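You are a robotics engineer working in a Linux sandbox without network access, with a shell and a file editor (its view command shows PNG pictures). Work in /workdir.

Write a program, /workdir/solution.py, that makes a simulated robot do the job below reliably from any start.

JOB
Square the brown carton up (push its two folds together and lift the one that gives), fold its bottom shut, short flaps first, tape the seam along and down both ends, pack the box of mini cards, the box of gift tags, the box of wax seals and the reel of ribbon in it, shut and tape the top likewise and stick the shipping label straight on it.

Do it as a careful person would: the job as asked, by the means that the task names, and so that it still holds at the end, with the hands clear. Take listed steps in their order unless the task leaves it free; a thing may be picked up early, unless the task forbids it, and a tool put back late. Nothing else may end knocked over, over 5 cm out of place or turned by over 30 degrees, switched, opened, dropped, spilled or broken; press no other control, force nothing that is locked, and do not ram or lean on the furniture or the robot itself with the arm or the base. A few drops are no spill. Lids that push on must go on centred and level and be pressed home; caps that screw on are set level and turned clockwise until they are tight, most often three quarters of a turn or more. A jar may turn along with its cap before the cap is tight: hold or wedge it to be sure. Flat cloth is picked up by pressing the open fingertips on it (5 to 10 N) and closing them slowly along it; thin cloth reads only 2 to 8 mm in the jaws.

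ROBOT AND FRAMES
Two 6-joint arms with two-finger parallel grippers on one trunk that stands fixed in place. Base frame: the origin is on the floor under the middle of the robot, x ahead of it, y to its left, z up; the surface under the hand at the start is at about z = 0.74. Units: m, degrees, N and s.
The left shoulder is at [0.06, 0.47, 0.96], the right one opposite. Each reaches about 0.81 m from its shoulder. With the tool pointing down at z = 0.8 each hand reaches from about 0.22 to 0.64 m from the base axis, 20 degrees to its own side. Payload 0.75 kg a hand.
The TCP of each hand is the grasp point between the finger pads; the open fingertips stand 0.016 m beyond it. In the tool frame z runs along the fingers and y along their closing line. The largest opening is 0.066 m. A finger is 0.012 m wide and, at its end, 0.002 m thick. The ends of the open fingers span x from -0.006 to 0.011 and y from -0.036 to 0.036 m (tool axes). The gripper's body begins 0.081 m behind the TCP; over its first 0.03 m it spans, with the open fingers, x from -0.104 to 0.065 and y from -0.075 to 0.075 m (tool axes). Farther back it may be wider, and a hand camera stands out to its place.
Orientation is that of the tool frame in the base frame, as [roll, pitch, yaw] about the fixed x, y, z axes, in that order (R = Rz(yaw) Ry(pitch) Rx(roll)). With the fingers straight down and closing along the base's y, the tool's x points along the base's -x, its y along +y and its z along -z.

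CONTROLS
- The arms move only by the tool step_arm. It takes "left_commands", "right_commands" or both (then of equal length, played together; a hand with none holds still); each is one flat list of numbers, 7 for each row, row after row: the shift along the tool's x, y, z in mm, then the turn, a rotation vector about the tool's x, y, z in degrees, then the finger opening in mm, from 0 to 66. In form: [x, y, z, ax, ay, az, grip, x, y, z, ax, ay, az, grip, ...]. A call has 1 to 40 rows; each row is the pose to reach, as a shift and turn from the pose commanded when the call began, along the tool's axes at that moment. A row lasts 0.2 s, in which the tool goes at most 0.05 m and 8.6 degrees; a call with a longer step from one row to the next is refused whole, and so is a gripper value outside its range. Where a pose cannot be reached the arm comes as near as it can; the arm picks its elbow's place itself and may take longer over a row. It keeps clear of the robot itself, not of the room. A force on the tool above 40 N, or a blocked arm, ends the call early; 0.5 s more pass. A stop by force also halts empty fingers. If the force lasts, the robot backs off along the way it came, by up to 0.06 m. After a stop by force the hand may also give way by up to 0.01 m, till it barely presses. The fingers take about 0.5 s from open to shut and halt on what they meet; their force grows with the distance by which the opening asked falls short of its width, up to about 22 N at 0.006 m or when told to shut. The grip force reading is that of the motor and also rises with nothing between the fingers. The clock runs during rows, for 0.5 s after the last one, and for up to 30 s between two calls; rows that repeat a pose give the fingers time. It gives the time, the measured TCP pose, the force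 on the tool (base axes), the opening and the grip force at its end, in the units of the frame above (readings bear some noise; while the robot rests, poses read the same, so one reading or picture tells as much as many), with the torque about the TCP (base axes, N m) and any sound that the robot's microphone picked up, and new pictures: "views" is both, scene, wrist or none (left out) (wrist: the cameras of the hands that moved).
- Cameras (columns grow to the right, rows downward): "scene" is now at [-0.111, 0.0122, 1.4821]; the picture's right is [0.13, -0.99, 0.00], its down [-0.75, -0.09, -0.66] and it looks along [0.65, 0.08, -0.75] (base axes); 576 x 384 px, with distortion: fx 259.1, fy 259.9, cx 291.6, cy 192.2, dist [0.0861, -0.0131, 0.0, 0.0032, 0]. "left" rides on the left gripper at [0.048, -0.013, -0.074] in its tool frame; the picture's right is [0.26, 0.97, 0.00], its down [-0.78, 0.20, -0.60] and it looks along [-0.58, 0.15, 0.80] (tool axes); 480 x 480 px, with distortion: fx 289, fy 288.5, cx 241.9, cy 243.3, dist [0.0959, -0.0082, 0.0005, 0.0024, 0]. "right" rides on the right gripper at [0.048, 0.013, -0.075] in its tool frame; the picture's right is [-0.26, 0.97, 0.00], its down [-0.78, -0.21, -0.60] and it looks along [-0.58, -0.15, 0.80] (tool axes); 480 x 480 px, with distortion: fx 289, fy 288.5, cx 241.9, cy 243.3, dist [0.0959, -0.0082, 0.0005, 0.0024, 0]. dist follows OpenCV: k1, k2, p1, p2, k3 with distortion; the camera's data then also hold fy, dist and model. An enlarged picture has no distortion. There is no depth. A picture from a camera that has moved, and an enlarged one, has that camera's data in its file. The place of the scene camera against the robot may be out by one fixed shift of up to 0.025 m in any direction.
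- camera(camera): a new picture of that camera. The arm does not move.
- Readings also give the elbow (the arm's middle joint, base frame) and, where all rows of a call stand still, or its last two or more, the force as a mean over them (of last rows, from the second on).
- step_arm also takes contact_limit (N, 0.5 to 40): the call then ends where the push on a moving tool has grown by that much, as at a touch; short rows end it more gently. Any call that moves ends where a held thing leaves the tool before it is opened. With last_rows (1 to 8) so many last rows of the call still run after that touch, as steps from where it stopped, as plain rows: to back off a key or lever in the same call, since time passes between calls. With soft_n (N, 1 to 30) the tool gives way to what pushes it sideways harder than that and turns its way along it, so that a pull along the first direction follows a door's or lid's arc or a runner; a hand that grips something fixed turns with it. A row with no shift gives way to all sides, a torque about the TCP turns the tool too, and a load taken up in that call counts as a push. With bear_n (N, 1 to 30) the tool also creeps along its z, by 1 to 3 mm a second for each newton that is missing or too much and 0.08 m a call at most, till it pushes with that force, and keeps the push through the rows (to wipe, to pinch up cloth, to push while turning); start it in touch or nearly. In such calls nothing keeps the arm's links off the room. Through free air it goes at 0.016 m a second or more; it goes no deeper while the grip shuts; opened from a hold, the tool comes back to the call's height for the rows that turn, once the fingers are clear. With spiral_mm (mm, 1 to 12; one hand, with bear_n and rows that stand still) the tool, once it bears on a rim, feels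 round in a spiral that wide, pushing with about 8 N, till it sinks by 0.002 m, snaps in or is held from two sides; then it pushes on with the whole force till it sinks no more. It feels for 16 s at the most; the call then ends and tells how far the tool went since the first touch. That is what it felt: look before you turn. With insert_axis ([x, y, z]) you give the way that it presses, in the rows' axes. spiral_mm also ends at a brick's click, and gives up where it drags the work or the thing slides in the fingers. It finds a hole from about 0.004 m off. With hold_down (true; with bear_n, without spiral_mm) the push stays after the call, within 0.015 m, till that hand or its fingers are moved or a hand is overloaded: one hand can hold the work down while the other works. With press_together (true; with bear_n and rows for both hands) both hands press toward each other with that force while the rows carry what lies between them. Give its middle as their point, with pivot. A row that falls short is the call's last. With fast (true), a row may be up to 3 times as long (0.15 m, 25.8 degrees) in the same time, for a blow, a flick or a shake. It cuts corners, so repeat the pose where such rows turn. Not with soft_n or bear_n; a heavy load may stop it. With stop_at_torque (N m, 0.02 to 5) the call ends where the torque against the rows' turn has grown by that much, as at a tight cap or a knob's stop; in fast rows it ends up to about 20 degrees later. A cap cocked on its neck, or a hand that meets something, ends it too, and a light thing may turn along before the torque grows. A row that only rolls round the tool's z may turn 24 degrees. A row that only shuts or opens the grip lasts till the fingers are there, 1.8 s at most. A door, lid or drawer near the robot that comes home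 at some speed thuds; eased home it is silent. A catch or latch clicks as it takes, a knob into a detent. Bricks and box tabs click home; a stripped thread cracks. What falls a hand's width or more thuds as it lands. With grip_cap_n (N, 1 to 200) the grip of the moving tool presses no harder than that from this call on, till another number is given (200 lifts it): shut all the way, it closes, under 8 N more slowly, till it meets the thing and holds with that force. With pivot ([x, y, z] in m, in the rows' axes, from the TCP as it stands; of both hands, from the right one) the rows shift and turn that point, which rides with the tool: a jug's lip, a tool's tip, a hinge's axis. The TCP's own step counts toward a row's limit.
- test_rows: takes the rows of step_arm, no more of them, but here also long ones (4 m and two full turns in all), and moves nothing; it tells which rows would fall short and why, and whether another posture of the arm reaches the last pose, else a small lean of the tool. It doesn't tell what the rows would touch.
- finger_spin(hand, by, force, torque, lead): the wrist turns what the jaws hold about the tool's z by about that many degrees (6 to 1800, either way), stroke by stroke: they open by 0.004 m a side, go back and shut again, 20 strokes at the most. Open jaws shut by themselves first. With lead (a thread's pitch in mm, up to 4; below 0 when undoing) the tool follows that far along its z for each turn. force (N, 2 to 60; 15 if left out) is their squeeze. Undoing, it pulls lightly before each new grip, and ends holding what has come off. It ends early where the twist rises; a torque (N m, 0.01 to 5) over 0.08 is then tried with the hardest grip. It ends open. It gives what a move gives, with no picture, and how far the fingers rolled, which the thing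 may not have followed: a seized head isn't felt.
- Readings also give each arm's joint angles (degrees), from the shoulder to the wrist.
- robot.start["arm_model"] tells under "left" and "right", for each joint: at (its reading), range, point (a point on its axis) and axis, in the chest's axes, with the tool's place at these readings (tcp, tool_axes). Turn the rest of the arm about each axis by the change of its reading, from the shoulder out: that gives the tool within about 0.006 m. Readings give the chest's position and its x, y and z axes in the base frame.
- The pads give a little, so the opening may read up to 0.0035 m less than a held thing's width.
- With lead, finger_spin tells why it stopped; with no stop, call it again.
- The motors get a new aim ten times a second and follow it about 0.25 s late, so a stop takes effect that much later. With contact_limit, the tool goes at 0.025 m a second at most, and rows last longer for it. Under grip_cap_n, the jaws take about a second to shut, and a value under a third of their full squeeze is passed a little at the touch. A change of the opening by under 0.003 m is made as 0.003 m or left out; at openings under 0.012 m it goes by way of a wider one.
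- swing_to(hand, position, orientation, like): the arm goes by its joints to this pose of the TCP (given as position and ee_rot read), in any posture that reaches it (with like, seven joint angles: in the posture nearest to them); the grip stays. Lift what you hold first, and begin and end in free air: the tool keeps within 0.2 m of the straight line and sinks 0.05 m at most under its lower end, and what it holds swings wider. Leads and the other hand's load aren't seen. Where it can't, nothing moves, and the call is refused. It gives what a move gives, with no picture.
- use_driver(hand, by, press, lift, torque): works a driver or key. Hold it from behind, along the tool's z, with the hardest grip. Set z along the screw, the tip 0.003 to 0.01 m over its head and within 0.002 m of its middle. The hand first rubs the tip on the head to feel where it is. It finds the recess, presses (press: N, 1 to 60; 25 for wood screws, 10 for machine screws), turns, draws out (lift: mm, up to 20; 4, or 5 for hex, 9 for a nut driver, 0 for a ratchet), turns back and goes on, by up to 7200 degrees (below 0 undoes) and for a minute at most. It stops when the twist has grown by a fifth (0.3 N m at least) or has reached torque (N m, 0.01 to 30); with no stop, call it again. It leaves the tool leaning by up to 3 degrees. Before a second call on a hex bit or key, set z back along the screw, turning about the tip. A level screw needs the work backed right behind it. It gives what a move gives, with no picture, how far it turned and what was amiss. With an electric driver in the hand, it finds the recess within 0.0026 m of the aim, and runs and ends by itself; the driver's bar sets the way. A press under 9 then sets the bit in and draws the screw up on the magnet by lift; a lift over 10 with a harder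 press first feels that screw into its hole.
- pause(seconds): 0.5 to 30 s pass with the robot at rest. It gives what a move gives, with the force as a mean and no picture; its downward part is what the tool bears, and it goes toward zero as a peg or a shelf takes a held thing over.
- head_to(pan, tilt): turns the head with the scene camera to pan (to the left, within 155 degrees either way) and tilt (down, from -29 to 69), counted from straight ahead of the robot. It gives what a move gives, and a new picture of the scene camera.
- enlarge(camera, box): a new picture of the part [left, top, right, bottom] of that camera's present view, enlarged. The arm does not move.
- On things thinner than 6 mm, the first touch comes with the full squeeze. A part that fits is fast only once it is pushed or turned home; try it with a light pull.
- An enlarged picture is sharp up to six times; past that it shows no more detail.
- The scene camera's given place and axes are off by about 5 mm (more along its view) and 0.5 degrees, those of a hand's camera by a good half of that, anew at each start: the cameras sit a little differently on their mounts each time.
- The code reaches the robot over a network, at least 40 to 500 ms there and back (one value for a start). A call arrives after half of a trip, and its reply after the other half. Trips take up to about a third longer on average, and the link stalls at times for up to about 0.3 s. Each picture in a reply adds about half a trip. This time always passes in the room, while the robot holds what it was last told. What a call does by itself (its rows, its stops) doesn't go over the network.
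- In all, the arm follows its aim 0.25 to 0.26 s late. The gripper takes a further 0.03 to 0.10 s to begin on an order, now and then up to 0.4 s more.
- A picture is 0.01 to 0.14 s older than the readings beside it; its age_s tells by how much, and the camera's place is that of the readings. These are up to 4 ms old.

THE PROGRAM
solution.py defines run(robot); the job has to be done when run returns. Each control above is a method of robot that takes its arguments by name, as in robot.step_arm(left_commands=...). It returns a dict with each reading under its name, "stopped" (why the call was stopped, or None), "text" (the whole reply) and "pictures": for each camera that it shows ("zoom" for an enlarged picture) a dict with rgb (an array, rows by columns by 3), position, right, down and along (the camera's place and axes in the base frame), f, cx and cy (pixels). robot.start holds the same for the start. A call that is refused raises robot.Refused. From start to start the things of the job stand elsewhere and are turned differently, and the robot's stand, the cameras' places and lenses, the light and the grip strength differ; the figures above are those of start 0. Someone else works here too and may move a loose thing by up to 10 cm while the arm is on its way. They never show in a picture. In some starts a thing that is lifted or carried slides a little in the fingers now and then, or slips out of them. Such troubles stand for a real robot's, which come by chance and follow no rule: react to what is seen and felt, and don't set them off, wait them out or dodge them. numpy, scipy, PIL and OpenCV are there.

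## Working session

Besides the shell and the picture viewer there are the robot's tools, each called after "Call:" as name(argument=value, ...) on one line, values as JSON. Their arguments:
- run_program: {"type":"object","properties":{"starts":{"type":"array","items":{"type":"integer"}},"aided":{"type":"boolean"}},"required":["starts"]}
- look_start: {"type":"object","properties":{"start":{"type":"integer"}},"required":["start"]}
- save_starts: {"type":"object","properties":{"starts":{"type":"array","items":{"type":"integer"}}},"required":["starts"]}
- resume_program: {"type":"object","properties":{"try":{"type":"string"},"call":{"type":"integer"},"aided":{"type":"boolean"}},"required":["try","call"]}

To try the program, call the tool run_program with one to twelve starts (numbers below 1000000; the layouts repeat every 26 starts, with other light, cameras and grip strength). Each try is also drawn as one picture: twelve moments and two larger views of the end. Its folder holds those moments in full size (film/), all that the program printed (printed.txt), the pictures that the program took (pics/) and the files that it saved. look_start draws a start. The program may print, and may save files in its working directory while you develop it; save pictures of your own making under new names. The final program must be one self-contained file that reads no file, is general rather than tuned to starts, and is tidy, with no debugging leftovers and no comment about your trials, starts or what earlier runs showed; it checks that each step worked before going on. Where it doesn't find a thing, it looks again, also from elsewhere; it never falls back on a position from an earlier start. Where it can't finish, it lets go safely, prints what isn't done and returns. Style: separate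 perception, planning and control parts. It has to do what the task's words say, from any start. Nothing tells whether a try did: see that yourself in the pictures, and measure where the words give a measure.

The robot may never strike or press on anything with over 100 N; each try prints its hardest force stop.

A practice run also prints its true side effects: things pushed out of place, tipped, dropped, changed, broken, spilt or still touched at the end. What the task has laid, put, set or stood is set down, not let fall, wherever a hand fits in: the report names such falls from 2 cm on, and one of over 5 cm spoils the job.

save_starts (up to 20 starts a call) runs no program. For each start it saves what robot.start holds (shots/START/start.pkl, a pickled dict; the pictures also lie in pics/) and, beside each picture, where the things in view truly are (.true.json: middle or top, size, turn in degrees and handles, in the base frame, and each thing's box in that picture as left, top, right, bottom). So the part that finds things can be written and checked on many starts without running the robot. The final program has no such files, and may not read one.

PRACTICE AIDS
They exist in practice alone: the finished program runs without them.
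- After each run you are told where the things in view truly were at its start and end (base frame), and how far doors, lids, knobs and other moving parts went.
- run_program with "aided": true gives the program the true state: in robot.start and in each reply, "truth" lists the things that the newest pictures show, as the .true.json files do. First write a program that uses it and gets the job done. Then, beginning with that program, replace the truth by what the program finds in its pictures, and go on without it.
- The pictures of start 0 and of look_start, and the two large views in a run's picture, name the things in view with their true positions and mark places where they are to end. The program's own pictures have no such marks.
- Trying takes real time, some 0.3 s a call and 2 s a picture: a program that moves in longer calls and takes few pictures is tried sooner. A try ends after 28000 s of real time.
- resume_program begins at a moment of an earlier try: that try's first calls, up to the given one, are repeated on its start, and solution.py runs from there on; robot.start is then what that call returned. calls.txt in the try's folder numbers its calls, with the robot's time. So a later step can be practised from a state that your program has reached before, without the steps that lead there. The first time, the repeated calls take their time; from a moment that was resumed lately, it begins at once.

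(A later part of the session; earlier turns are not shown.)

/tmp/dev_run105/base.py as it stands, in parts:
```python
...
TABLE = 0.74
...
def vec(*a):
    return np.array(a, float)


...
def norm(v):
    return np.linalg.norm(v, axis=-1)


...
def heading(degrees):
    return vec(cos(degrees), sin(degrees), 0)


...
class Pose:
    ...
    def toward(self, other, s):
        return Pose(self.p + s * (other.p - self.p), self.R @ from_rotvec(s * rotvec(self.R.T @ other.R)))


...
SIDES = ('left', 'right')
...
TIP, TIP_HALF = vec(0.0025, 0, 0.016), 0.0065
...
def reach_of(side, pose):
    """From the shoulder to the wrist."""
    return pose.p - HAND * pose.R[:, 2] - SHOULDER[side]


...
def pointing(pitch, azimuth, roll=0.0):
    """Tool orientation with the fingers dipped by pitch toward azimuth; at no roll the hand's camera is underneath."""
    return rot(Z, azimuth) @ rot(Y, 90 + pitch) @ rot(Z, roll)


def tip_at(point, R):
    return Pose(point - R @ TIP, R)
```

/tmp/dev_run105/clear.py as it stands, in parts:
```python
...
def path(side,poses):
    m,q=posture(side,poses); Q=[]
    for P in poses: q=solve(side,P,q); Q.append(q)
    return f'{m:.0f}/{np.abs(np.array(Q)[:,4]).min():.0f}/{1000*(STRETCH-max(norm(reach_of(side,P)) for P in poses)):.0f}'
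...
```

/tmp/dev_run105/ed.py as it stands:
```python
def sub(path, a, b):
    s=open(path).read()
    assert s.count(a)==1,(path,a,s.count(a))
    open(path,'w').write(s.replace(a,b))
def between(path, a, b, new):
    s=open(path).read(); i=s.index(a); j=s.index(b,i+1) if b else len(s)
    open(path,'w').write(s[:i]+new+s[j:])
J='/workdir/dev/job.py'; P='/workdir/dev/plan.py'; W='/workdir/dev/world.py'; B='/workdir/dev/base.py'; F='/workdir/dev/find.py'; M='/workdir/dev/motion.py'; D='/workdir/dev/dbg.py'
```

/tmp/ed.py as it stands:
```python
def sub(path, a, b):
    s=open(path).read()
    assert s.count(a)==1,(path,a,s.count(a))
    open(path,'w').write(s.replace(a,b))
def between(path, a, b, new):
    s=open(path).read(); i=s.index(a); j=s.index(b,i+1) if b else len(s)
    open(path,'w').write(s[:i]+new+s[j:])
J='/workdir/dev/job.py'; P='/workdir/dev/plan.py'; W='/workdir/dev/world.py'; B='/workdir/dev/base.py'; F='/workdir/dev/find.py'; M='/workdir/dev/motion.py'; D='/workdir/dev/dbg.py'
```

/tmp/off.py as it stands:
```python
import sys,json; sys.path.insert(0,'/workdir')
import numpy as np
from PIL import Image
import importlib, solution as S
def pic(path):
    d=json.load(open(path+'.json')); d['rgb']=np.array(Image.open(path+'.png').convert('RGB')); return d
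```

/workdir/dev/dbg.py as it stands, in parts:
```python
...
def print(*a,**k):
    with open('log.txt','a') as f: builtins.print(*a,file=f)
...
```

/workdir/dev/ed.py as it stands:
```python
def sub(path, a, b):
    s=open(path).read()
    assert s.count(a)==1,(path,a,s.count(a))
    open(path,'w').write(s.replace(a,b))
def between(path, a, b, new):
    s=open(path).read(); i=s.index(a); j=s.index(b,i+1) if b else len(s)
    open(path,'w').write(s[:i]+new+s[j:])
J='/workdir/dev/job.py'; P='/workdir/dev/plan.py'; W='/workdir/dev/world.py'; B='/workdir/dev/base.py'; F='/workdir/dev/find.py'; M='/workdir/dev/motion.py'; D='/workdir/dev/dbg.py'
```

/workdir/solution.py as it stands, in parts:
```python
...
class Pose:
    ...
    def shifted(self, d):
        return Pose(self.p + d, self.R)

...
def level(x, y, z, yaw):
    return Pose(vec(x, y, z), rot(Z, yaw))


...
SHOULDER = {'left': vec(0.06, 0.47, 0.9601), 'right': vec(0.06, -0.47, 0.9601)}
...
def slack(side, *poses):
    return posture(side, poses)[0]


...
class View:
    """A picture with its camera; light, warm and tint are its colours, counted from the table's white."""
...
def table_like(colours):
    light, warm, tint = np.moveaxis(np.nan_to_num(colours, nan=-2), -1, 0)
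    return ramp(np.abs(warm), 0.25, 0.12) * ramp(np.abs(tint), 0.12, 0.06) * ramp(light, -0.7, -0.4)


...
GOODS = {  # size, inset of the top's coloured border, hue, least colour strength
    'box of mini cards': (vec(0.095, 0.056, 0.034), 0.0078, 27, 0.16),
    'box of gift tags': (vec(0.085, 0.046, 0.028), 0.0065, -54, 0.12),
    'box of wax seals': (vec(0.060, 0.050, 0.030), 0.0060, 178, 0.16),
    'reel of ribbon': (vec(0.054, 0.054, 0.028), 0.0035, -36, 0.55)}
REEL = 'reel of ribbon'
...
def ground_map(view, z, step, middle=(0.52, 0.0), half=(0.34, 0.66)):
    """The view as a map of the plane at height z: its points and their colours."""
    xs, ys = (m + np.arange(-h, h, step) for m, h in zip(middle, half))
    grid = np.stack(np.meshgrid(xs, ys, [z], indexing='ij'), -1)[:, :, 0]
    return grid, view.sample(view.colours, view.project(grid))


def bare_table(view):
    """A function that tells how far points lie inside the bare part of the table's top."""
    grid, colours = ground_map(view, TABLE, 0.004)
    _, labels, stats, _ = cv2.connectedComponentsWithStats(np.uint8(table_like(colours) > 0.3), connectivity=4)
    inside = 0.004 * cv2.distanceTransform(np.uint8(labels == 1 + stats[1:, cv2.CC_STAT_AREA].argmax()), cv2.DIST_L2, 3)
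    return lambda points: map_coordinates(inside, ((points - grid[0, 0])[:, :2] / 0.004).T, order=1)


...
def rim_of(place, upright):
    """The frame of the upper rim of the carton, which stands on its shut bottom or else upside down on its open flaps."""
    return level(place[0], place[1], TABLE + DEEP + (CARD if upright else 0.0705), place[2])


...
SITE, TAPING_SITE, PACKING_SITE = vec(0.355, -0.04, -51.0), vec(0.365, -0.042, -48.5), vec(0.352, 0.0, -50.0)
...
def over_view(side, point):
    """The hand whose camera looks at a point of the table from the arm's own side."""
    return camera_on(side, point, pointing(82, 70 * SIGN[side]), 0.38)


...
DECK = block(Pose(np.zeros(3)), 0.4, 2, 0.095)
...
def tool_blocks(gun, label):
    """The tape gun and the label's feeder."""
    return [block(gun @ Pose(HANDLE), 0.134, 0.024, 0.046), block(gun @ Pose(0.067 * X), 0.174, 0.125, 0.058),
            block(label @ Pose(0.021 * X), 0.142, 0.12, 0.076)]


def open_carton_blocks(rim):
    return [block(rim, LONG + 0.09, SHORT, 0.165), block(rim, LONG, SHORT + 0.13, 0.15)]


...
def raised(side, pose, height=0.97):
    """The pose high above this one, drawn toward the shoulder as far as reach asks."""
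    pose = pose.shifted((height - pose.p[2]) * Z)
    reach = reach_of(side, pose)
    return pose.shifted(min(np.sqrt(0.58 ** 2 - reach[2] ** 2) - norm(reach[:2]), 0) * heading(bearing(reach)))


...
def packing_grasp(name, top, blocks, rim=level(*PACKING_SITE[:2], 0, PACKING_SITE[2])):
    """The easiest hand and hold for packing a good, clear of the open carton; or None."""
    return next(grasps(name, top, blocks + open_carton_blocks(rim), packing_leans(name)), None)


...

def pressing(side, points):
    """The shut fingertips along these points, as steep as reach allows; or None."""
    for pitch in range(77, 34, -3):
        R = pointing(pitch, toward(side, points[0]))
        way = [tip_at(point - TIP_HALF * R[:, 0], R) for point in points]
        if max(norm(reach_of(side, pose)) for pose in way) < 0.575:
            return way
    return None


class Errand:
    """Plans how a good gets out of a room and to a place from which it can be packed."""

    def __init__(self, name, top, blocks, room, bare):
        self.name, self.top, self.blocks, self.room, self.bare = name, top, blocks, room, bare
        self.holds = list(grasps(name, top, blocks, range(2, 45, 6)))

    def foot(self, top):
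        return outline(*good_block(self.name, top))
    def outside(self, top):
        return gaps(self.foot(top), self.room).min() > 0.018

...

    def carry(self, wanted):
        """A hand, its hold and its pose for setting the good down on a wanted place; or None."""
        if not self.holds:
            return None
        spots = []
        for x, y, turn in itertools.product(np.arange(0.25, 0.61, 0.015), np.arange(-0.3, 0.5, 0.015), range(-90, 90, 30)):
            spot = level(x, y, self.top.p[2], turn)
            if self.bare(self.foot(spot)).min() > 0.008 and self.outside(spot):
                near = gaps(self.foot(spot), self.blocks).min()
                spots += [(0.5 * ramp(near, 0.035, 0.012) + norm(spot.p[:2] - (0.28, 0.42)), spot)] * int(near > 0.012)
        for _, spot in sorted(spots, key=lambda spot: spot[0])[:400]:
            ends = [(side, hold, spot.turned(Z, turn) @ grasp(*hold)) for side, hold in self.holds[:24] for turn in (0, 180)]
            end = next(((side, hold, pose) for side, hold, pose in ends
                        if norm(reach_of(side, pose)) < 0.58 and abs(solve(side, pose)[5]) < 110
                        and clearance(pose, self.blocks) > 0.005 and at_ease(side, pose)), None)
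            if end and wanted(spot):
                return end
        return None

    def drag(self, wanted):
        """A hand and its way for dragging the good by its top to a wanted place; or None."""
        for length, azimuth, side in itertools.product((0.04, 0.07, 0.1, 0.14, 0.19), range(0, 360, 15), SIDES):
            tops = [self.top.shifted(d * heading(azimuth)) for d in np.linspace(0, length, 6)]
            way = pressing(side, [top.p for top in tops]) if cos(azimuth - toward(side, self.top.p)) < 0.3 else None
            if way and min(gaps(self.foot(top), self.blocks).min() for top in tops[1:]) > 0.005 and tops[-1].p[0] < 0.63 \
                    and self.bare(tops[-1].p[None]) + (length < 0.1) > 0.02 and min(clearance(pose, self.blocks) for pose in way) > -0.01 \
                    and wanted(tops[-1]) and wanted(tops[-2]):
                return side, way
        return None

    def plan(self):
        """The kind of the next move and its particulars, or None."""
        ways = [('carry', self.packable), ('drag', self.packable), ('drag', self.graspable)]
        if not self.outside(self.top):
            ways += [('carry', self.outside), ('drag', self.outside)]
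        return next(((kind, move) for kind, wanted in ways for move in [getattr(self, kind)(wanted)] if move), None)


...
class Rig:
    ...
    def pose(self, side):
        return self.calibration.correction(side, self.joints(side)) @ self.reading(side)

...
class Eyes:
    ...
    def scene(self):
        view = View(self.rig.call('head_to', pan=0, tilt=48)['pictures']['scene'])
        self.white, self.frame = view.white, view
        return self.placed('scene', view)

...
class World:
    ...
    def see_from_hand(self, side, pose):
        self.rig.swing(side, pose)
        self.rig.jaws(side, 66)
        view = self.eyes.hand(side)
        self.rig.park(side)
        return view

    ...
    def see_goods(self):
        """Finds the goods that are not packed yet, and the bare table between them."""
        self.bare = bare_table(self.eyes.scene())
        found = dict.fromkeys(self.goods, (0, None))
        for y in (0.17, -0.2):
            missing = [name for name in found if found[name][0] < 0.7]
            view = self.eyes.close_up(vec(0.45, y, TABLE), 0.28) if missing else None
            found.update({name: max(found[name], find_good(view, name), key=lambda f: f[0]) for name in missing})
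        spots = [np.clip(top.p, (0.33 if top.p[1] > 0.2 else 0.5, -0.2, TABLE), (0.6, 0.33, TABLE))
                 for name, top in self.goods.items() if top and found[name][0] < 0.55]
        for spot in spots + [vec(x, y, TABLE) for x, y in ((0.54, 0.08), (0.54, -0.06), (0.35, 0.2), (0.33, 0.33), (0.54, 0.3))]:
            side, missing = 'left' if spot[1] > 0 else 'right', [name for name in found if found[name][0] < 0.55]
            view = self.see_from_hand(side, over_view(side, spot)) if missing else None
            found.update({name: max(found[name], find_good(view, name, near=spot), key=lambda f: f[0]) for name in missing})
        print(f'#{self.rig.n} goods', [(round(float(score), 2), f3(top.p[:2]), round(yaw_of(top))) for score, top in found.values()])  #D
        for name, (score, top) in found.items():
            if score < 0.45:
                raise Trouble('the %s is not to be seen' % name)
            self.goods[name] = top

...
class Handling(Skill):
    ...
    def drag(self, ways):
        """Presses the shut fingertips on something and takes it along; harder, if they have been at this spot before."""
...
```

```bash
cd /workdir; for s in 130 129; do echo "== $s"; awk '/=== weak/{p=1} p' runs/106_start$s/log.txt | cut -c1-200 | grep -v pliers | head -34; done; grep -h "TROUBLE\|FAILED" runs/106_start1{30,29}/log.txt | cut -c1-200
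```

```text
== 130
=== weak from call 548 t=1092.2
#549 standing [0.3443, 0.0055] [-52.3, 89.3, -54.6, -27.2, -54.4, -32.7] 0.67  TRUE
#560 standing [0.3429, 0.0065] [-51.7, 89.7, -55.6, 43.0, -53.8, 45.0] 0.76 [0.76, 0.49] TRUE
#574 standing [0.3371, 0.0142] [-52.2, 89.5, -56.4, 42.9, -54.0, 91.9] 0.66 [0.66, 0.65] TRUE 0.336 0.0155 -52.3 89.2 bt=-53.1 ft=-54.3 lt=93.0
#588 standing [0.3425, 0.0073] [-52.6, 89.1, -56.5, 86.7, -54.3, 92.6] 0.74 [0.74, 0.62] TRUE
=== fold from call 588 t=1174.9
#589 standing [0.3426, 0.0072] [-52.7, 89.1, -56.5, 86.1, -54.2, 93.2] 0.75  TRUE
#604 standing [0.3645, -0.0413] [-49.9, 89.1, -56.4, 86.3, -53.5, 92.9] 0.72  TRUE
#612 standing [0.3661, -0.0402] [-50.7, 89.4, 84.8, 92.0, 84.8, 92.0] 0.46  TRUE 0.3646 -0.0385 -50.3 89.2 bb=90.0 bt=90.3 fb=90.1 ft=83.8 lt=92.8 rt=90.1
#621 standing [0.3705, -0.0343] [-46.5, 89.9, 90.0, 92.0, 90.4, 92.0] 0.75  TRUE 0.3694 -0.0324 -47.0 89.2 bb=90.0 bt=90.6 fb=90.0 ft=89.0 lt=92.9 rb=89.7 rt=93.8
FOLDED, in turn: False
#624 standing [0.3696, -0.0339] [-46.9, 90.3, 42.7, 91.9, 47.5, 92.0] 0.61  TRUE
#633 backed carton [0.421, 0.017, 0.791] -47.0 90 Bb=90.0 Bt=46.8 bw=90.8 ft=43.7 lb=89.7 lt=92.9 lw=89.2 rt=88.3 rw=89.2
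    tips [-0.8, 73.9, 56.2] [-2.2, -75.5, -15.5] F [13.0, 4.0, -2.0] [2.0, -12.0, 5.0]
#635 pinned carton [0.422, 0.017, 0.791] -47.0 90 Bb=90.0 Bt=46.8 bw=90.8 fb=90.0 ft=90.5 lt=92.9 lw=89.2 rt=91.8 rw=89.2
    tips [4.2, 17.3, 5.5] [-2.2, -74.5, -15.6] F [-7.0, -1.0, 14.0] [2.0, -10.0, 5.0]
#637 standing [0.3716, -0.0338] [-46.8, 89.2, 86.6, 92.0, 85.0, 92.0] 0.47  TRUE 0.3704 -0.0324 -47.0 89.2 bb=90.0 bt=87.2 fb=90.0 ft=90.5 lt=92.9 rt=91.9
#644 standing [0.3712, -0.0333] [-46.6, 89.9, 90.2, 92.0, 90.4, 92.0] 0.77  TRUE 0.3704 -0.0324 -47.0 89.2 bb=90.0 bt=90.6 fb=90.0 ft=89.6 lt=92.9 rb=89.7 rt=93.7
FOLDED, in turn: True
wall 2607 s, sim 1278.4 calls 646
== 129
=== weak from call 448 t=825.8
#449 standing [0.3448, -0.0001] [-52.9, 89.4, -52.8, -29.4, -56.1, -33.1] 0.71  TRUE
#460 standing [0.3447, -0.0005] [-51.8, 89.9, -54.1, 46.9, -55.5, 47.3] 0.77 [0.77, 0.46] TRUE
  #466 step_arm stopped=stopped in row 2 (left hand): the held thing left the tool; the commanded pose is now the  []
  #468 step_arm stopped=stopped in row 1 (left hand): the held thing left the tool; the commanded pose is now the  []
#475 standing [0.3443, -0.0009] [-51.7, 89.6, -54.8, 47.0, -55.5, 91.4] 0.72 [0.72, 0.71] TRUE
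#489 standing [0.3483, -0.0064] [-51.7, 89.1, -55.5, 86.7, -55.4, 92.4] 0.79 [0.79, 0.68] TRUE
=== fold from call 489 t=914.5
#490 standing [0.3482, -0.0065] [-51.8, 88.9, -56.3, 85.5, -55.2, 92.6] 0.79  TRUE
#505 standing [0.3651, -0.0432] [-49.8, 89.0, -56.4, 85.6, -55.0, 92.5] 0.79  TRUE
#512 standing [0.3668, -0.0422] [-49.6, 89.4, 85.2, 92.0, 85.0, 92.0] 0.5  TRUE 0.3651 -0.0399 -49.5 89.5 bb=90.0 bt=90.3 fb=90.1 ft=85.9 lt=90.9 rt=90.2
#521 standing [0.3663, -0.0418] [-49.2, 90.1, 90.3, 92.0, 90.3, 92.0] 0.83  TRUE 0.3651 -0.0399 -49.5 89.5 bb=90.1 bt=90.5 fb=90.1 ft=90.4 lt=92.1 rb=89.7 rt=92.5
FOLDED, in turn: False
#524 standing [0.3663, -0.0387] [-49.4, 90.5, 47.3, 90.8, 46.2, 92.4] 0.62  TRUE
#533 backed carton [0.42, 0.01, 0.791] -49.0 90 Bb=90.0 Bt=46.5 bw=90.5 ft=45.8 lb=89.7 lt=91.0 lw=89.5 rt=87.3 rw=89.5
    tips [-2.3, 77.0, 52.8] [-1.8, -75.8, -17.8] F [18.0, 6.0, -4.0] [2.0, -9.0, 5.0]
#535 pinned carton [0.42, 0.011, 0.791] -49.0 90 Bb=90.0 Bt=46.5 bw=90.5 fb=90.0 ft=90.4 lt=91.0 lw=89.5 rt=90.7 rw=89.5
    tips [3.0, 20.3, 5.7] [-2.1, -75.2, -18.0] F [-9.0, -1.0, 16.0] [2.0, -8.0, 4.0]
#537 standing [0.3674, -0.0393] [-49.4, 89.3, 85.9, 92.0, 85.0, 92.0] 0.52  TRUE 0.3661 -0.0359 -49.5 89.5 bb=90.0 bt=90.4 fb=90.0 ft=90.4 lt=91.0 rt=90.8
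#544 standing [0.3669, -0.0389] [-48.8, 90.2, 90.2, 92.0, 90.3, 92.0] 0.82  TRUE 0.3661 -0.0359 -49.5 89.5 bb=90.0 bt=90.5 fb=90.0 ft=90.4 lt=92.4 rb=89.7 rt=92.8
FOLDED, in turn: True
wall 2085 s, sim 1024.6 calls 546
#198 TROUBLE the fold does not rise ['stand_up:1684', 'square:1668', 'lift_fold:1612']
#419 TROUBLE an arm was stopped: stopped in row 5 (left hand): the held thing left the tool ['<lambda>:2074', 'pack:2062', 'take:1516']
```

```bash
cd /workdir; for s in 133 136; do echo "== $s"; awk '/=== short/{exit} /=== square/{p=1} p' runs/106_start$s/log.txt | grep -v "sweep\| tip=\|width" | cut -c1-190 | head -50; done; ls runs/106_start136/pic | grep scene | head -5; ls runs/106_start133/pic | grep scene | tail -3
```

```text
== 133
=== square from call 58 t=91.2
tape gun 0.94 [0.5138, -0.5201] -0.6
label 0.69 [0.6891, -0.3562] -14.0
#66 goods [(0.9, [0.6332, -0.1181], 82), (0.9, [0.3206, 0.1332], 86), (0.83, [0.4646, 0.2013], -15), (0.86, [0.5126, 0.1052], 0)]
#66 flat [0.4269, -0.123, -58.2742] -> [0.415, -0.1133, -78.0] ['box of mini cards', 'box of gift tags', 'reel of ribbon']
#66 carry box of gift tags left [0.2973, 0.39, 0.7661]
#72 hand box of gift tags left (180, 2, 0) 0.85 [-2.1, -2.8, 0.0] 0.0
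#90 goods [(0.9, [0.6332, -0.1181], 82), (0.9, [0.2979, 0.3939], 0), (0.83, [0.4646, 0.2013], -15), (0.86, [0.5126, 0.1052], 0)]
#90 flat [0.427, -0.1231, -58.283] -> [0.415, -0.1133, -78.0] ['box of mini cards', 'reel of ribbon']
#90 carry reel of ribbon left [0.2792, 0.2986, 0.7662]
#95 hand reel of ribbon left (330, 8, 0) 0.91 [-3.4, 0.6, 0.0] 0.0
#113 goods [(0.9, [0.6332, -0.1181], 82), (0.9, [0.2979, 0.3939], 0), (0.83, [0.4646, 0.2013], -15), (0.9, [0.2846, 0.3039], 0)]
#113 flat [0.4269, -0.1231, -58.2757] -> [0.415, -0.1133, -78.0] ['box of mini cards']
#113 drag box of mini cards right [0.613, -0.0518, 0.7922]
#124 goods [(0.86, [0.6546, -0.0061], 74), (0.9, [0.2979, 0.3939], 0), (0.82, [0.4646, 0.2013], -15), (0.9, [0.2846, 0.3039], 0)]
#124 flat [0.427, -0.123, -58.2334] -> [0.415, -0.1133, -78.0] []
#138 goods [(0.86, [0.6546, -0.0061], 74), (0.9, [0.2979, 0.3939], 0), (0.83, [0.4646, 0.2013], -15), (0.9, [0.2846, 0.3039], 0)]
#138 flat [0.4252, -0.1158, -72.0162] -> [0.4252, -0.1158, -72.0162] []
#141 lying [0.403, -0.0486] [-72.2, 2.7] 0.97  TRUE 0.4 -0.048 -71.9 2.0
#152 lying [0.4028, -0.0455] [-72.0, 36.1] 0.82 [0.77, 0.81, 0.81, 0.82] TRUE 0.398 -0.045 -71.4 36.6
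#157 lying [0.4029, -0.0463] [-72.3, 60.6] 0.79 [0.79, 0.79] TRUE 0.398 -0.046 -71.4 60.7
#162 lying [0.4018, -0.0423] [-72.2, 89.8] 0.79 [0.79, 0.79] TRUE 0.396 -0.043 -71.4 92.6
#167 lying [0.4003, -0.048] [-72.0, 125.2] 0.78 [0.78, 0.77] TRUE 0.396 -0.048 -71.4 124.3
#169 lying [0.3996, -0.0454] [-71.8, 135.9] 0.78 [0.78, 0.78] TRUE 0.396 -0.046 -70.8 135.0
#174 lying [0.3979, -0.0352] [-70.7, 92.1] 0.83 [0.83, 0.83] TRUE 0.393 -0.036 -70.1 92.5
#180 TROUBLE the flap is not between the fingers ['stand_up:1695']
#183 lying [0.4191, -0.0292] [-73.3, 82.5] 0.96  TRUE
#186 lying [0.4198, -0.0289] [-73.3, 82.5] 0.93  TRUE 0.415 -0.029 -72.5 82.8
#194 lying [0.4189, -0.027] [-73.1, 91.3] 0.79 [0.79, 0.79] TRUE 0.415 -0.027 -72.5 91.7
#199 lying [0.4192, -0.0303] [-73.1, 124.6] 0.77 [0.77, 0.77] TRUE 0.415 -0.03 -72.5 123.7
#201 lying [0.4192, -0.0284] [-73.0, 135.9] 0.82 [0.82, 0.82] TRUE 0.415 -0.029 -72.5 135.0
#206 lying [0.4159, -0.0164] [-73.0, 92.1] 0.86 [0.86, 0.86] TRUE
#220 standing [0.3553, -0.0384] [-51.3, 89.7, -0.6, 0.6, 1.3, -0.5] 0.8  TRUE 0.3506 -0.0398 -50.3 90.5
== 136
=== square from call 58 t=83.2
tape gun 0.92 [0.4564, -0.4223] 5.1
label 0.59 [0.4992, -0.2715] 10.0
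#79 goods [(0.61, [0.3399, 0.0999], -81), (0.89, [0.3399, 0.3066], -53), (0.75, [0.468, 0.2704], 72), (0.73, [0.5479, 0.1426], 0)]
#79 flat [0.364, 0.034, 99.4606] -> [0.415, -0.0067, 252.0] ['box of mini cards', 'box of wax seals', 'reel of ribbon']
#79 carry box of wax seals left [0.28, 0.4223, 0.7681]
#85 hand box of wax seals left (180, 2, 0) 0.85 [0.6, -0.1, 0.0] -2.0
#107 goods [(0.61, [0.3399, 0.0999], -81), (0.87, [0.3391, 0.3072], -54), (0.85, [0.2811, 0.4185], -89), (0.73, [0.5479, 0.1426], 0)]
#107 flat [0.364, 0.034, 99.4535] -> [0.415, -0.0067, 252.0] ['box of mini cards', 'reel of ribbon']
#107 carry reel of ribbon left [0.3708, 0.4214, 0.7662]
#113 hand reel of ribbon left (330, 8, 0) 0.83 [-1.4, -0.1, 0.0] 0.0
#134 goods [(0.6, [0.3399, 0.0999], -81), (0.86, [0.339, 0.3064], -54), (0.85, [0.281, 0.4178], -89), (0.88, [0.3826, 0.4339], 0)]
#134 flat [0.364, 0.034, 99.4587] -> [0.415, -0.0067, 252.0] ['box of mini cards']
#153 goods [(0.61, [0.3426, 0.0699], -48), (0.87, [0.3396, 0.3063], -53), (0.85, [0.2809, 0.4183], -89), (0.88, [0.3826, 0.4339], 0)]
#153 flat [0.4016, 0.0199, 131.9074] -> [0.415, 0.02, 252.0] ['box of mini cards', 'box of gift tags']
#153 carry box of gift tags left [0.2823, 0.33, 0.7661]
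#159 hand box of gift tags left (0, 2, 0) 0.89 [0.6, 0.6, 0.0] 0.0
#181 goods [(0.61, [0.3426, 0.0699], -48), (0.89, [0.2806, 0.3312], 0), (0.85, [0.2812, 0.4179], -89), (0.88, [0.3826, 0.4339], 0)]
#181 flat [0.4016, 0.0199, 131.9092] -> [0.415, 0.02, 252.0] ['box of mini cards']
#199 goods [(0.64, [0.3626, 0.0279], -7), (0.86, [0.2806, 0.3312], 0), (0.85, [0.2812, 0.4179], -89), (0.88, [0.3826, 0.4339], 0)]
#199 flat [0.4448, 0.0171, 172.6642] -> [0.415, 0.02, 252.0] ['box of mini cards']
#218 goods [(0.59, [0.3566, -0.0221], 40), (0.86, [0.2806, 0.3312], 0), (0.85, [0.2812, 0.4179], -89), (0.88, [0.3826, 0.4339], 0)]
#218 flat [0.4257, 0.0201, -139.8066] -> [0.415, 0.02, -108.0] ['box of mini cards']
#237 goods [(0.58, [0.3766, -0.0434], 70), (0.87, [0.2806, 0.3313], 0), (0.85, [0.2812, 0.4179], -89), (0.88, [0.3826, 0.4339], 0)]
#237 flat [0.4186, 0.0203, -109.5249] -> [0.4186, 0.0203, -109.5249] ['box of mini cards']
#240 lying [0.4418, 0.0865] [-109.5, 2.0] 0.93  TRUE 0.442 0.089 -109.2 2.0
#252 lying [0.4539, 0.0996] [-109.1, 13.4] 0.51 [0.51, 0.5, 0.39, 0.32] TRUE 0.453 0.104 -108.7 2.2
#252 TROUBLE the fold does not rise ['stand_up:1684', 'square:1668', 'lift_fold:1612']
#257 lying [0.448, 0.0905] [-109.1, 2.2] 0.94  TRUE
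tape gun 0.92 [0.4564, -0.4224] 5.1
label 0.59 [0.4992, -0.2715] 10.0
#270 goods [(0.58, [0.3839, -0.0387], 70), (0.86, [0.2806, 0.3312], 0), (0.85, [0.2812, 0.4179], -89), (0.88, [0.3826, 0.4339], 0)]
#270 flat [0.4254, 0.0244, -109.1184] -> [0.415, 0.02, -108.0] ['box of mini cards']
#289 goods [(0.58, [0.3786, -0.0441], 71), (0.86, [0.2806, 0.3312], 0), (0.85, [0.2812, 0.4179], -89), (0.88, [0.3826, 0.4339], 0)]
#289 flat [0.4187, 0.0204, -107.765] -> [0.4187, 0.0204, -107.765] ['box of mini cards']
#292 lying [0.4399, 0.0872] [-107.7, 1.9] 0.93  TRUE 0.44 0.09 -107.5 2.0
#303 lying [0.446, 0.0924] [-108.2, 34.3] 0.94 [0.93, 0.94, 0.94, 0.94] TRUE 0.445 0.095 -107.5 35.6
#308 lying [0.4464, 0.0932] [-107.6, 63.3] 0.74 [0.74, 0.66] TRUE 0.446 0.094 -107.5 64.5
#313 lying [0.4521, 0.0949] [-108.9, 93.2] 0.55 [0.55, 0.55] TRUE 0.45 0.098 -108.1 93.2
#318 lying [0.4443, 0.0797] [-108.7, 128.7] 0.71 [0.71, 0.71] TRUE 0.444 0.082 -108.1 129.4
#320 lying [0.445, 0.084] [-108.8, 134.7] 0.72 [0.72, 0.72] TRUE 0.445 0.086 -108.1 135.0
#325 lying [0.4472, 0.0971] [-108.6, 92.7] 0.96 [0.96, 0.96] TRUE 0.447 0.099 -108.1 92.3
#339 standing [0.3556, -0.0398] [-51.0, 90.7, 0.8, 1.3, 0.1, -0.2] 0.81  TRUE 0.3556 -0.0371 -50.3 89.2
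003_scene.png
055_scene.png
059_scene.png
061_scene.png
063_scene.png
438_scene.png
442_scene.png
446_scene.png
```

```bash
cd /workdir; python3 - <<'EOF'
from PIL import Image
import glob
def near(d,n,kind):
    return min(glob.glob(f'runs/{d}/pic/*_{kind}.png'),key=lambda p:abs(int(p.split('/')[-1][:3])-n))
fs=[near('106_start136',65,'zoom'),near('106_start136',605,'zoom'),near('106_start136',611,'left'),near('106_start133',113,'zoom'),near('106_start133',124,'zoom'),near('106_start133',446,'scene')]
print(fs)
S=Image.new('RGB',(1728,768))
for i,f in enumerate(fs): S.paste(Image.open(f).convert('RGB').resize((576,384),Image.LANCZOS),(576*(i%3),384*(i//3)))
S.save('/tmp/s.png')
EOF
grep -n "def table_like" -A6 dev/*.py; grep -n "def card_like" -A6 dev/*.py;  grep -n "def hue_like" -A8 dev/*.py; sed -n 1,50p dev/camera.py; sed -n 26,50p dev/find.py
```

```text
['runs/106_start136/pic/064_zoom.png', 'runs/106_start136/pic/605_zoom.png', 'runs/106_start136/pic/611_left.png', 'runs/106_start133/pic/113_zoom.png', 'runs/106_start133/pic/124_zoom.png', 'runs/106_start133/pic/446_scene.png']
dev/camera.py:57:def table_like(colours):
dev/camera.py-58-    light, warm, tint = np.moveaxis(np.nan_to_num(colours, nan=-2), -1, 0)
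dev/camera.py-59-    return ramp(np.abs(warm), 0.25, 0.12) * ramp(np.abs(tint), 0.12, 0.06) * ramp(light, -0.7, -0.4)
dev/camera.py-60-
dev/camera.py-61-
dev/camera.py-62-def hue_like(colours, hue, strength, within=19):
dev/camera.py-63-    """How much each colour is near this hue (degrees; red-brown 0, green 90, blue 180) and at least about this strong."""
dev/camera.py:51:def card_like(colours):
dev/camera.py-52-    """How much each colour looks like brown card or the tape on it, from 0 to 1."""
dev/camera.py-53-    light, warm, tint = np.moveaxis(np.nan_to_num(colours), -1, 0)
dev/camera.py-54-    return ramp(warm, 0.12, 0.40) * ramp(np.abs(tint - 0.03), 0.16, 0.10) * ramp(light, -2.0, -1.6)
dev/camera.py-55-
dev/camera.py-56-
dev/camera.py-57-def table_like(colours):
dev/camera.py:62:def hue_like(colours, hue, strength, within=19):
dev/camera.py-63-    """How much each colour is near this hue (degrees; red-brown 0, green 90, blue 180) and at least about this strong."""
dev/camera.py-64-    light, warm, tint = np.moveaxis(np.nan_to_num(colours), -1, 0)
dev/camera.py-65-    off = np.abs(wrap(np.degrees(np.arctan2(1.155 * tint, warm)) - hue))
dev/camera.py-66-    return ramp(np.hypot(warm, 1.155 * tint), 0.5 * strength, 1.5 * strength) * ramp(off - within, 5, -5) * ramp(light, -2.2, -1.8)
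dev/camera.py-67-
dev/camera.py-68-
class View:
    """A picture with its camera; light, warm and tint are its colours, counted from the table's white."""

    def __init__(self, picture, white=None):
        self.rgb = np.asarray(picture['rgb'])
        axes = np.column_stack([picture['right'], picture['down'], picture['along']])
        self.pose = Pose(picture['position'], Rotation.from_matrix(axes).as_matrix())
        self.K = np.array([[picture['f'], 0, picture['cx']], [0, picture.get('fy', picture['f']), picture['cy']], [0, 0, 1]])
        self.dist = np.array(picture.get('dist', np.zeros(5)), float)
        r, g, b = cv2.split(np.log(cv2.GaussianBlur(self.rgb.astype(np.float32), (0, 0), 0.7) + 3))
        self.colours = np.dstack([(r + g + b) / 3, r - b, g - (r + b) / 2])
        self.white = self.table_white() if white is None else white
        self.colours -= self.white
        self.light, self.warm, self.tint = cv2.split(self.colours)

    def table_white(self):
        grid = np.stack(np.meshgrid(np.linspace(0.28, 0.7, 40), np.linspace(-0.45, 0.45, 60), [TABLE]), -1)
        seen = self.sample(self.colours, self.project(grid.reshape(-1, 3)))
        seen = seen[np.isfinite(seen[:, 0])]
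        return np.median(seen[seen[:, 0] >= np.percentile(seen[:, 0], 60)], 0) if len(seen) > 20 else np.float32([5.3, 0, 0])

    @staticmethod
    def sample(image, pixels):
        px = np.asarray(pixels, np.float32)
        where = (px[..., 1].ravel(), px[..., 0].ravel())
        planes = [map_coordinates(p, where, order=1, cval=np.nan) for p in np.moveaxis(np.atleast_3d(image), 2, 0)]
        return np.stack(planes, -1).reshape(px.shape[:-1] + image.shape[2:])

    def project(self, points):
        P = self.pose.inv() @ np.asarray(points, float)
        depth = np.maximum(P[..., 2], 1e-4)
        x, y = P[..., 0] / depth, P[..., 1] / depth
        k1, k2, p1, p2, k3 = self.dist
        r2 = np.minimum(x * x + y * y, 4.0)
        gain = 1 + r2 * (k1 + r2 * (k2 + r2 * k3))
        u = x * gain + 2 * p1 * x * y + p2 * (r2 + 2 * x * x)
        v = y * gain + p1 * (r2 + 2 * y * y) + 2 * p2 * x * y
        return np.stack([self.K[0, 0] * u + self.K[0, 2], self.K[1, 1] * v + self.K[1, 2]], -1)

    def rays(self, pixels):
        px = np.asarray(pixels, float)
        xy = cv2.undistortPoints(px.reshape(-1, 1, 2), self.K, self.dist).reshape(-1, 2)
        d = np.column_stack([xy, np.ones(len(xy))]) @ self.pose.R.T
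        return (d / np.linalg.norm(d, axis=1, keepdims=True)).reshape(px.shape[:-1] + (3,))

    def scale(self, points):
        """Pixels to the metre at these points."""
        return self.K[0, 0] / np.maximum((np.asarray(points) - self.pose.p) @ self.pose.R[:, 2], 0.02)


def oblong(length, width):
    return lambda x, y: np.maximum(np.abs(x) - length / 2, np.abs(y) - width / 2)


def disc(radius):
    return lambda x, y: np.hypot(x, y) - radius


def best_match(grid, likeness, shape, ring, turns):
    """Where on a map a shape stands out most from the ring round it: the score and the pose."""
    step = grid[1, 0, 0] - grid[0, 0, 0]
    n = int(np.hypot(1 - shape(1.0, 0.0) + ring, 1 - shape(0.0, 1.0) + ring) / step) + 1
    x, y = np.mgrid[-n:n + 1, -n:n + 1] * step
    found = []
    for turn in turns:
        out = shape(x * cos(turn) + y * sin(turn), y * cos(turn) - x * sin(turn))
        inside = ramp(out, step / 2, -step / 2)
        around = (1 - inside) * ramp(out, ring + step / 2, ring - step / 2)
        inside = inside * (out > -1.5 * ring)
        score = cv2.filter2D(likeness.astype(np.float32), -1, inside / inside.sum() - around / around.sum(),
                             borderType=cv2.BORDER_REPLICATE)
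        at = np.unravel_index(score.argmax(), score.shape)
        found.append((score[at], level(*grid[at], turn)))
    return max(found, key=lambda f: f[0])
```

View /tmp/s.png

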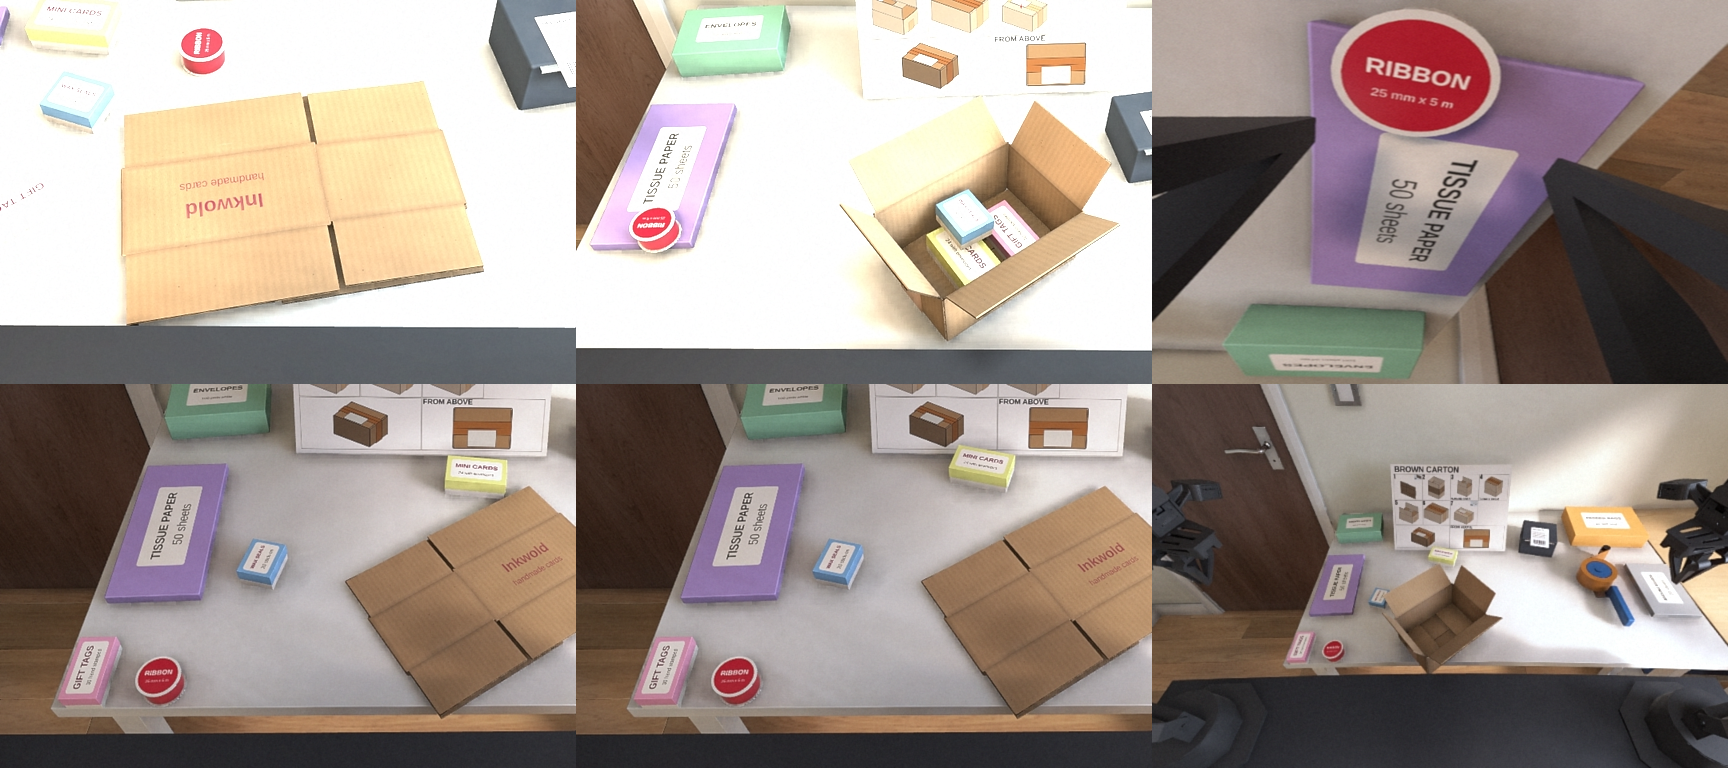

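```bash
cd /workdir; python3 dev/final.py; grep -n "STRETCH *=\|STRETCH,\|^def reach_of" -A3 dev/base.py | head -20; cat > /tmp/t11.py <<'EOF'
exec(open('/tmp/off.py').read())
from solution import *
import glob
o=[]
for d in sorted(glob.glob('/workdir/runs/10[245]_start*')):
    p=sorted(glob.glob(d+'/pics/*_scene.png'))[2][:-4]; v=View(pic(p)); g,c=ground_map(v,TABLE,0.01,(0.45,0.15),(0.2,0.35))
    o.append(f"{d[-3:]}:{np.mean(c[...,0]+v.white[0]>5.54):.2f}")
print(*o)
for x,y in ((0.62,0),(0.64,0),(0.655,0),(0.67,0),(0.66,0.1),(0.68,0.15),(0.68,-0.15)):
    r=[]
    for s in SIDES:
        for back in (0,0.018):
            P=vec(x,y,TABLE+0.034); P=P-back*heading(toward(s,P))
            r.append([round(float(norm(reach_of(s,tip_at(P-TIP_HALF*pointing(pt,toward(s,P))[:,0],pointing(pt,toward(s,P)))))),3) for pt in (35,26)])
    print(x,y,r)
EOF
python3 /tmp/t11.py
```

```text
undefined []
unused []
2185 lines; 0 over 140; 25 over 130
134:UPPER, UPPER_BEND, FORE, HAND, STRETCH = 0.3059, 11.3, 0.30, 0.1997, 0.598
135-LIMITS = np.array([[-175, 175], [-104, 70], [2, 178], [-175, 175], [-105, 126], [-175, 175]], float)
136-TIP, TIP_HALF = vec(0.0025, 0, 0.016), 0.0065
137-
--
150:def reach_of(side, pose):
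151-    """From the shoulder to the wrist."""
152-    return pose.p - HAND * pose.R[:, 2] - SHOULDER[side]
153-
104:0.21 105:0.00 106:0.00 107:0.00 108:0.00 109:0.00 110:0.00 111:0.00 112:0.00 113:0.00 114:0.00 115:0.00 116:0.00 117:0.00 118:0.00 119:0.00 120:0.00 121:0.00 122:0.00 123:0.00 124:0.00 125:0.00 126:0.00 127:0.00 128:0.00 129:0.00 130:0.00 131:0.00 132:0.00 133:0.00 134:0.00 135:0.00 136:0.57 137:0.00 138:0.00 139:0.00
0.62 0 [[0.562, 0.548], [0.544, 0.53], [0.562, 0.548], [0.544, 0.53]]
0.64 0 [[0.578, 0.563], [0.56, 0.545], [0.578, 0.563], [0.56, 0.545]]
0.655 0 [[0.589, 0.574], [0.571, 0.557], [0.589, 0.574], [0.571, 0.557]]
0.67 0 [[0.601, 0.586], [0.583, 0.568], [0.601, 0.586], [0.583, 0.568]]
0.66 0.1 [[0.536, 0.522], [0.518, 0.504], [0.658, 0.643], [0.64, 0.625]]
0.68 0.15 [[0.529, 0.515], [0.511, 0.497], [0.707, 0.692], [0.689, 0.674]]
0.68 -0.15 [[0.707, 0.692], [0.689, 0.674], [0.529, 0.515], [0.511, 0.497]]
```

```bash
cd /workdir; cat > /tmp/e3.py <<'EOF'
import sys; sys.path.insert(0,'/workdir/dev')
from ed import *
between(F,"def bare_table(view):","    inside = 0.004",'''def glares(view):
    """Whether much of the table is so bright in the picture that pale things vanish on it."""
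    return np.mean(ground_map(view, TABLE, 0.01, (0.45, 0.15), (0.2, 0.35))[1][..., 0] + view.white[0] > np.log(254.5)) > 0.15


def bare_table(view, *others):
    """A function that tells how far points lie inside the bare part of the table's top, on which no other view shows a colour."""
    grid, colours = ground_map(view, TABLE, 0.004)
    bare = table_like(colours) > 0.3
    for other in others:
        light, warm, tint = np.moveaxis(np.nan_to_num(ground_map(other, TABLE, 0.004)[1]), -1, 0)
        bare &= (np.hypot(warm, tint) < 0.25) | (light < -1.2)
    _, labels, stats, _ = cv2.connectedComponentsWithStats(np.uint8(bare), connectivity=4)
''')
sub(W,'''        self.bare = bare_table(self.eyes.scene())
        found =''','''        views = [self.eyes.scene()]
        sure = 0.7 if glares(views[0]) else 0.55
        if glares(views[0]):
            views.append(self.see_from_hand('left', over_view('left', vec(0.33, 0.33, TABLE))))
        self.bare = bare_table(*views)
        found =''')
sub(W,"if top and found[name][0] < 0.55]","if top and found[name][0] < sure]")
sub(W,"[name for name in found if found[name][0] < 0.55]","[name for name in found if found[name][0] < sure]")
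between(P,"def pressing(side, points):","class Errand:",'''STEEP, STRETCHED = [(pitch, 0) for pitch in range(77, 34, -3)], [(35, 0.007), (35, 0.014), (32, 0.014), (29, 0.014), (27, 0.018)]


def pressing(side, points, stances=STEEP):
    """The shut fingertips along these points, in the first stance that reaches: a pitch, and a way short of the points; or None."""
    azimuth = toward(side, points[0])
    for pitch, short in stances:
        R = pointing(pitch, azimuth)
        way = [tip_at(point - short * heading(azimuth) - TIP_HALF * R[:, 0], R) for point in points]
        if max(norm(reach_of(side, pose)) for pose in way) < 0.575:
            return way
    return None


''')
sub(P,'''    def carry(self, wanted):
        """A hand, its hold''','''    def nearer(self, top):
        return top.p[0] < self.top.p[0] - 0.02

    def carry(self, wanted):
        """A hand, its hold''')
sub(P,"    def drag(self, wanted):","    def drag(self, wanted, stances=STEEP):")
sub(P,"way = pressing(side, [top.p for top in tops]) if","way = pressing(side, [top.p for top in tops], stances) if")
sub(P,"and tops[-1].p[0] < 0.63 \\","and tops[-1].p[0] < 0.64 \\")
sub(P,'''        return next(((kind, move) for kind, wanted in ways for move in [getattr(self, kind)(wanted)] if move), None)''',
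'''        if not self.holds and self.top.p[0] > 0.61:
            ways += [('drag', self.nearer, STRETCHED)]
        return next(((kind, move) for kind, *how in ways for move in [getattr(self, kind)(*how)] if move), None)''')
sub(P,"and tops[-1].p[0] < 0.64 \\","and tops[-1].p[0] < 0.63 \\")
EOF
python3 /tmp/e3.py && python3 dev/final.py; cat > /tmp/t12.py <<'EOF'
exec(open('/tmp/off.py').read())
from solution import *
import glob,time
d='/workdir/runs/105_start136/pics/'
sc=View(pic(sorted(glob.glob(d+'*_scene.png'))[3][:-4])); h=View(pic(d+'400_left')); print(glares(sc))
grid,_=ground_map(sc,TABLE,0.004); ims=[]
for b in (bare_table(sc),bare_table(sc,h)):
    ims.append(np.uint8(np.clip(b(grid.reshape(-1,3)).reshape(grid.shape[:2])/0.03,0,1)*255)[::-1,::-1]); print(b(np.array([[0.36,0.42,0],[0.37,0.39,0],[0.28,0.33,0],[0.28,0.25,0]])))
cv2.imwrite('/tmp/s.png',cv2.resize(np.vstack(ims),None,fx=2,fy=2))
sc=View(pic(sorted(glob.glob('/workdir/runs/105_start133/pics/*_scene.png'))[3][:-4])); bare=bare_table(sc)
tools=tool_blocks(level(0.514,-0.52,0.769,0),level(0.689,-0.356,0.815,-14)); rim=rim_of(PACKING_SITE,True)
for name in ('box of mini cards',REEL):
  for p,yaw in (((0.6546,-0.006),74),((0.67,0.0),10),((0.64,0.02),40)):
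    top=level(*p,TABLE+GOODS[name][0][2],yaw); o=[]
    for k in range(3):
        if packing_grasp(name,top,[DECK]+tools,rim): o.append('packable'); break
        t=time.time(); e=Errand(name,top,[DECK]+tools+open_carton_blocks(rim),open_carton_blocks(rim),bare).plan()
        if not e: o.append(None); break
        if e[0]=='carry': o.append(('carry',e[1][0])); break
        side,way=e[1]; top=top.shifted(way[-1].p-way[0].p)
        o.append((side,np.round(top.p[:2],3).tolist(),round(float(np.degrees(np.arcsin(-way[0].R[2,2])))),round(slack(side,raised(side,way[0]),*way)),round(time.time()-t,1)))
    print(name,p,o)
EOF
python3 /tmp/t12.py
```

```text
undefined []
unused []
2207 lines; 0 over 140; 26 over 130
True
[0.0257288  0.0502358  0.05214581 0.04775   ]
[0.        0.        0.0161086 0.04775  ]
box of mini cards (0.6546, -0.006) [('right', [0.616, -0.016], 35, 5, 1.2), None]
box of mini cards (0.67, 0.0) [('left', [0.621, 0.049], 27, 3, 1.3), ('left', [0.584, 0.185], 50, 10, 0.8), 'packable']
box of mini cards (0.64, 0.02) [('left', [0.545, 0.185], 38, 6, 0.9), 'packable']
reel of ribbon (0.6546, -0.006) [('right', [0.616, -0.016], 35, 4, 1.4), None]
reel of ribbon (0.67, 0.0) [('left', [0.621, 0.049], 27, 2, 1.4), ('left', [0.602, 0.117], 50, 9, 2.2), 'packable']
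reel of ribbon (0.64, 0.02) [('left', [0.59, 0.107], 38, 5, 2.5), 'packable']
```

```bash
cd /workdir; cat > /tmp/e4.py <<'EOF'
import sys; sys.path.insert(0,'/workdir/dev')
from ed import *
sub(P,"        return top.p[0] < self.top.p[0] - 0.02\n","""        now, then = (min(norm(pose.p - SHOULDER[s]) for s in SIDES) for pose in (self.top, top))
        return then < now - 0.02 and self.outside(top)
""")
sub(P,'''        if not self.holds and self.top.p[0] > 0.61:
            ways += [('drag', self.nearer, STRETCHED)]
''','''        if self.top.p[0] > 0.58:
            ways += [('drag', self.nearer), ('drag', self.nearer, STRETCHED)]
''')
EOF
python3 /tmp/e4.py && python3 dev/final.py; cat > /tmp/t12.py <<'EOF'
exec(open('/tmp/off.py').read())
from solution import *
import glob,time
from multiprocessing import Pool
sc=View(pic(sorted(glob.glob('/workdir/runs/105_start133/pics/*_scene.png'))[-4][:-4])); 
sc=View(pic([p for p in sorted(glob.glob('/workdir/runs/105_start133/pics/*_scene.png')) if int(p.split('/')[-1][:3])<500][-1][:-4])); bare=bare_table(sc)
tools=tool_blocks(level(0.514,-0.52,0.769,0),level(0.689,-0.356,0.815,-14)); rim=rim_of(PACKING_SITE,True)
def one(a):
    name,p,yaw=a
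    top=level(*p,TABLE+GOODS[name][0][2],yaw); o=[]
    for k in range(6):
        if packing_grasp(name,top,[DECK]+tools,rim): o.append('packable'); break
        E=Errand(name,top,[DECK]+tools+open_carton_blocks(rim),open_carton_blocks(rim),bare); e=E.plan()
        if not e: o.append((None,len(E.holds))); break
        if e[0]=='carry': o.append(('carry',e[1][0])); break
        side,way=e[1]; top=top.shifted(way[-1].p-way[0].p)
        o.append((side[0],np.round(top.p[:2],3).tolist(),round(float(np.degrees(np.arcsin(-way[0].R[2,2]))))))
    return name[-5:],p,yaw,o
for r in Pool(4).map(one,[(n,p,y) for n in ('box of mini cards',REEL) for p,y in (((0.6546,-0.006),74),((0.67,0.0),10),((0.64,0.02),40),((0.616,-0.016),74),((0.66,-0.08),90),((0.63,-0.05),0),((0.67,0.1),90))],1): print(*r)
EOF
python3 /tmp/t12.py
```

```text
undefined []
unused []
2208 lines; 0 over 140; 26 over 130
cards (0.6546, -0.006) 74 [('r', [0.616, -0.016], 35), ('r', [0.567, -0.2], 44), 'packable']
cards (0.67, 0.0) 10 [('l', [0.621, 0.049], 27), ('l', [0.584, 0.185], 50), 'packable']
cards (0.64, 0.02) 40 [('l', [0.545, 0.185], 38), 'packable']
cards (0.616, -0.016) 74 [('r', [0.567, -0.2], 44), 'packable']
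cards (0.66, -0.08) 90 [('r', [0.561, -0.179], 44), 'packable']
cards (0.63, -0.05) 0 [('r', [0.56, -0.171], 47), 'packable']
cards (0.67, 0.1) 90 [('l', [0.571, 0.199], 47), 'packable']
ibbon (0.6546, -0.006) 74 [('r', [0.616, -0.016], 35), ('r', [0.616, -0.156], 44), 'packable']
ibbon (0.67, 0.0) 10 [('l', [0.621, 0.049], 27), ('l', [0.602, 0.117], 50), 'packable']
ibbon (0.64, 0.02) 40 [('l', [0.59, 0.107], 38), 'packable']
ibbon (0.616, -0.016) 74 [('r', [0.616, -0.156], 44), 'packable']
ibbon (0.66, -0.08) 90 [('r', [0.592, -0.098], 44), 'packable']
ibbon (0.63, -0.05) 0 [('r', [0.581, -0.099], 47), 'packable']
ibbon (0.67, 0.1) 90 [('l', [0.621, 0.149], 47), 'packable']
```

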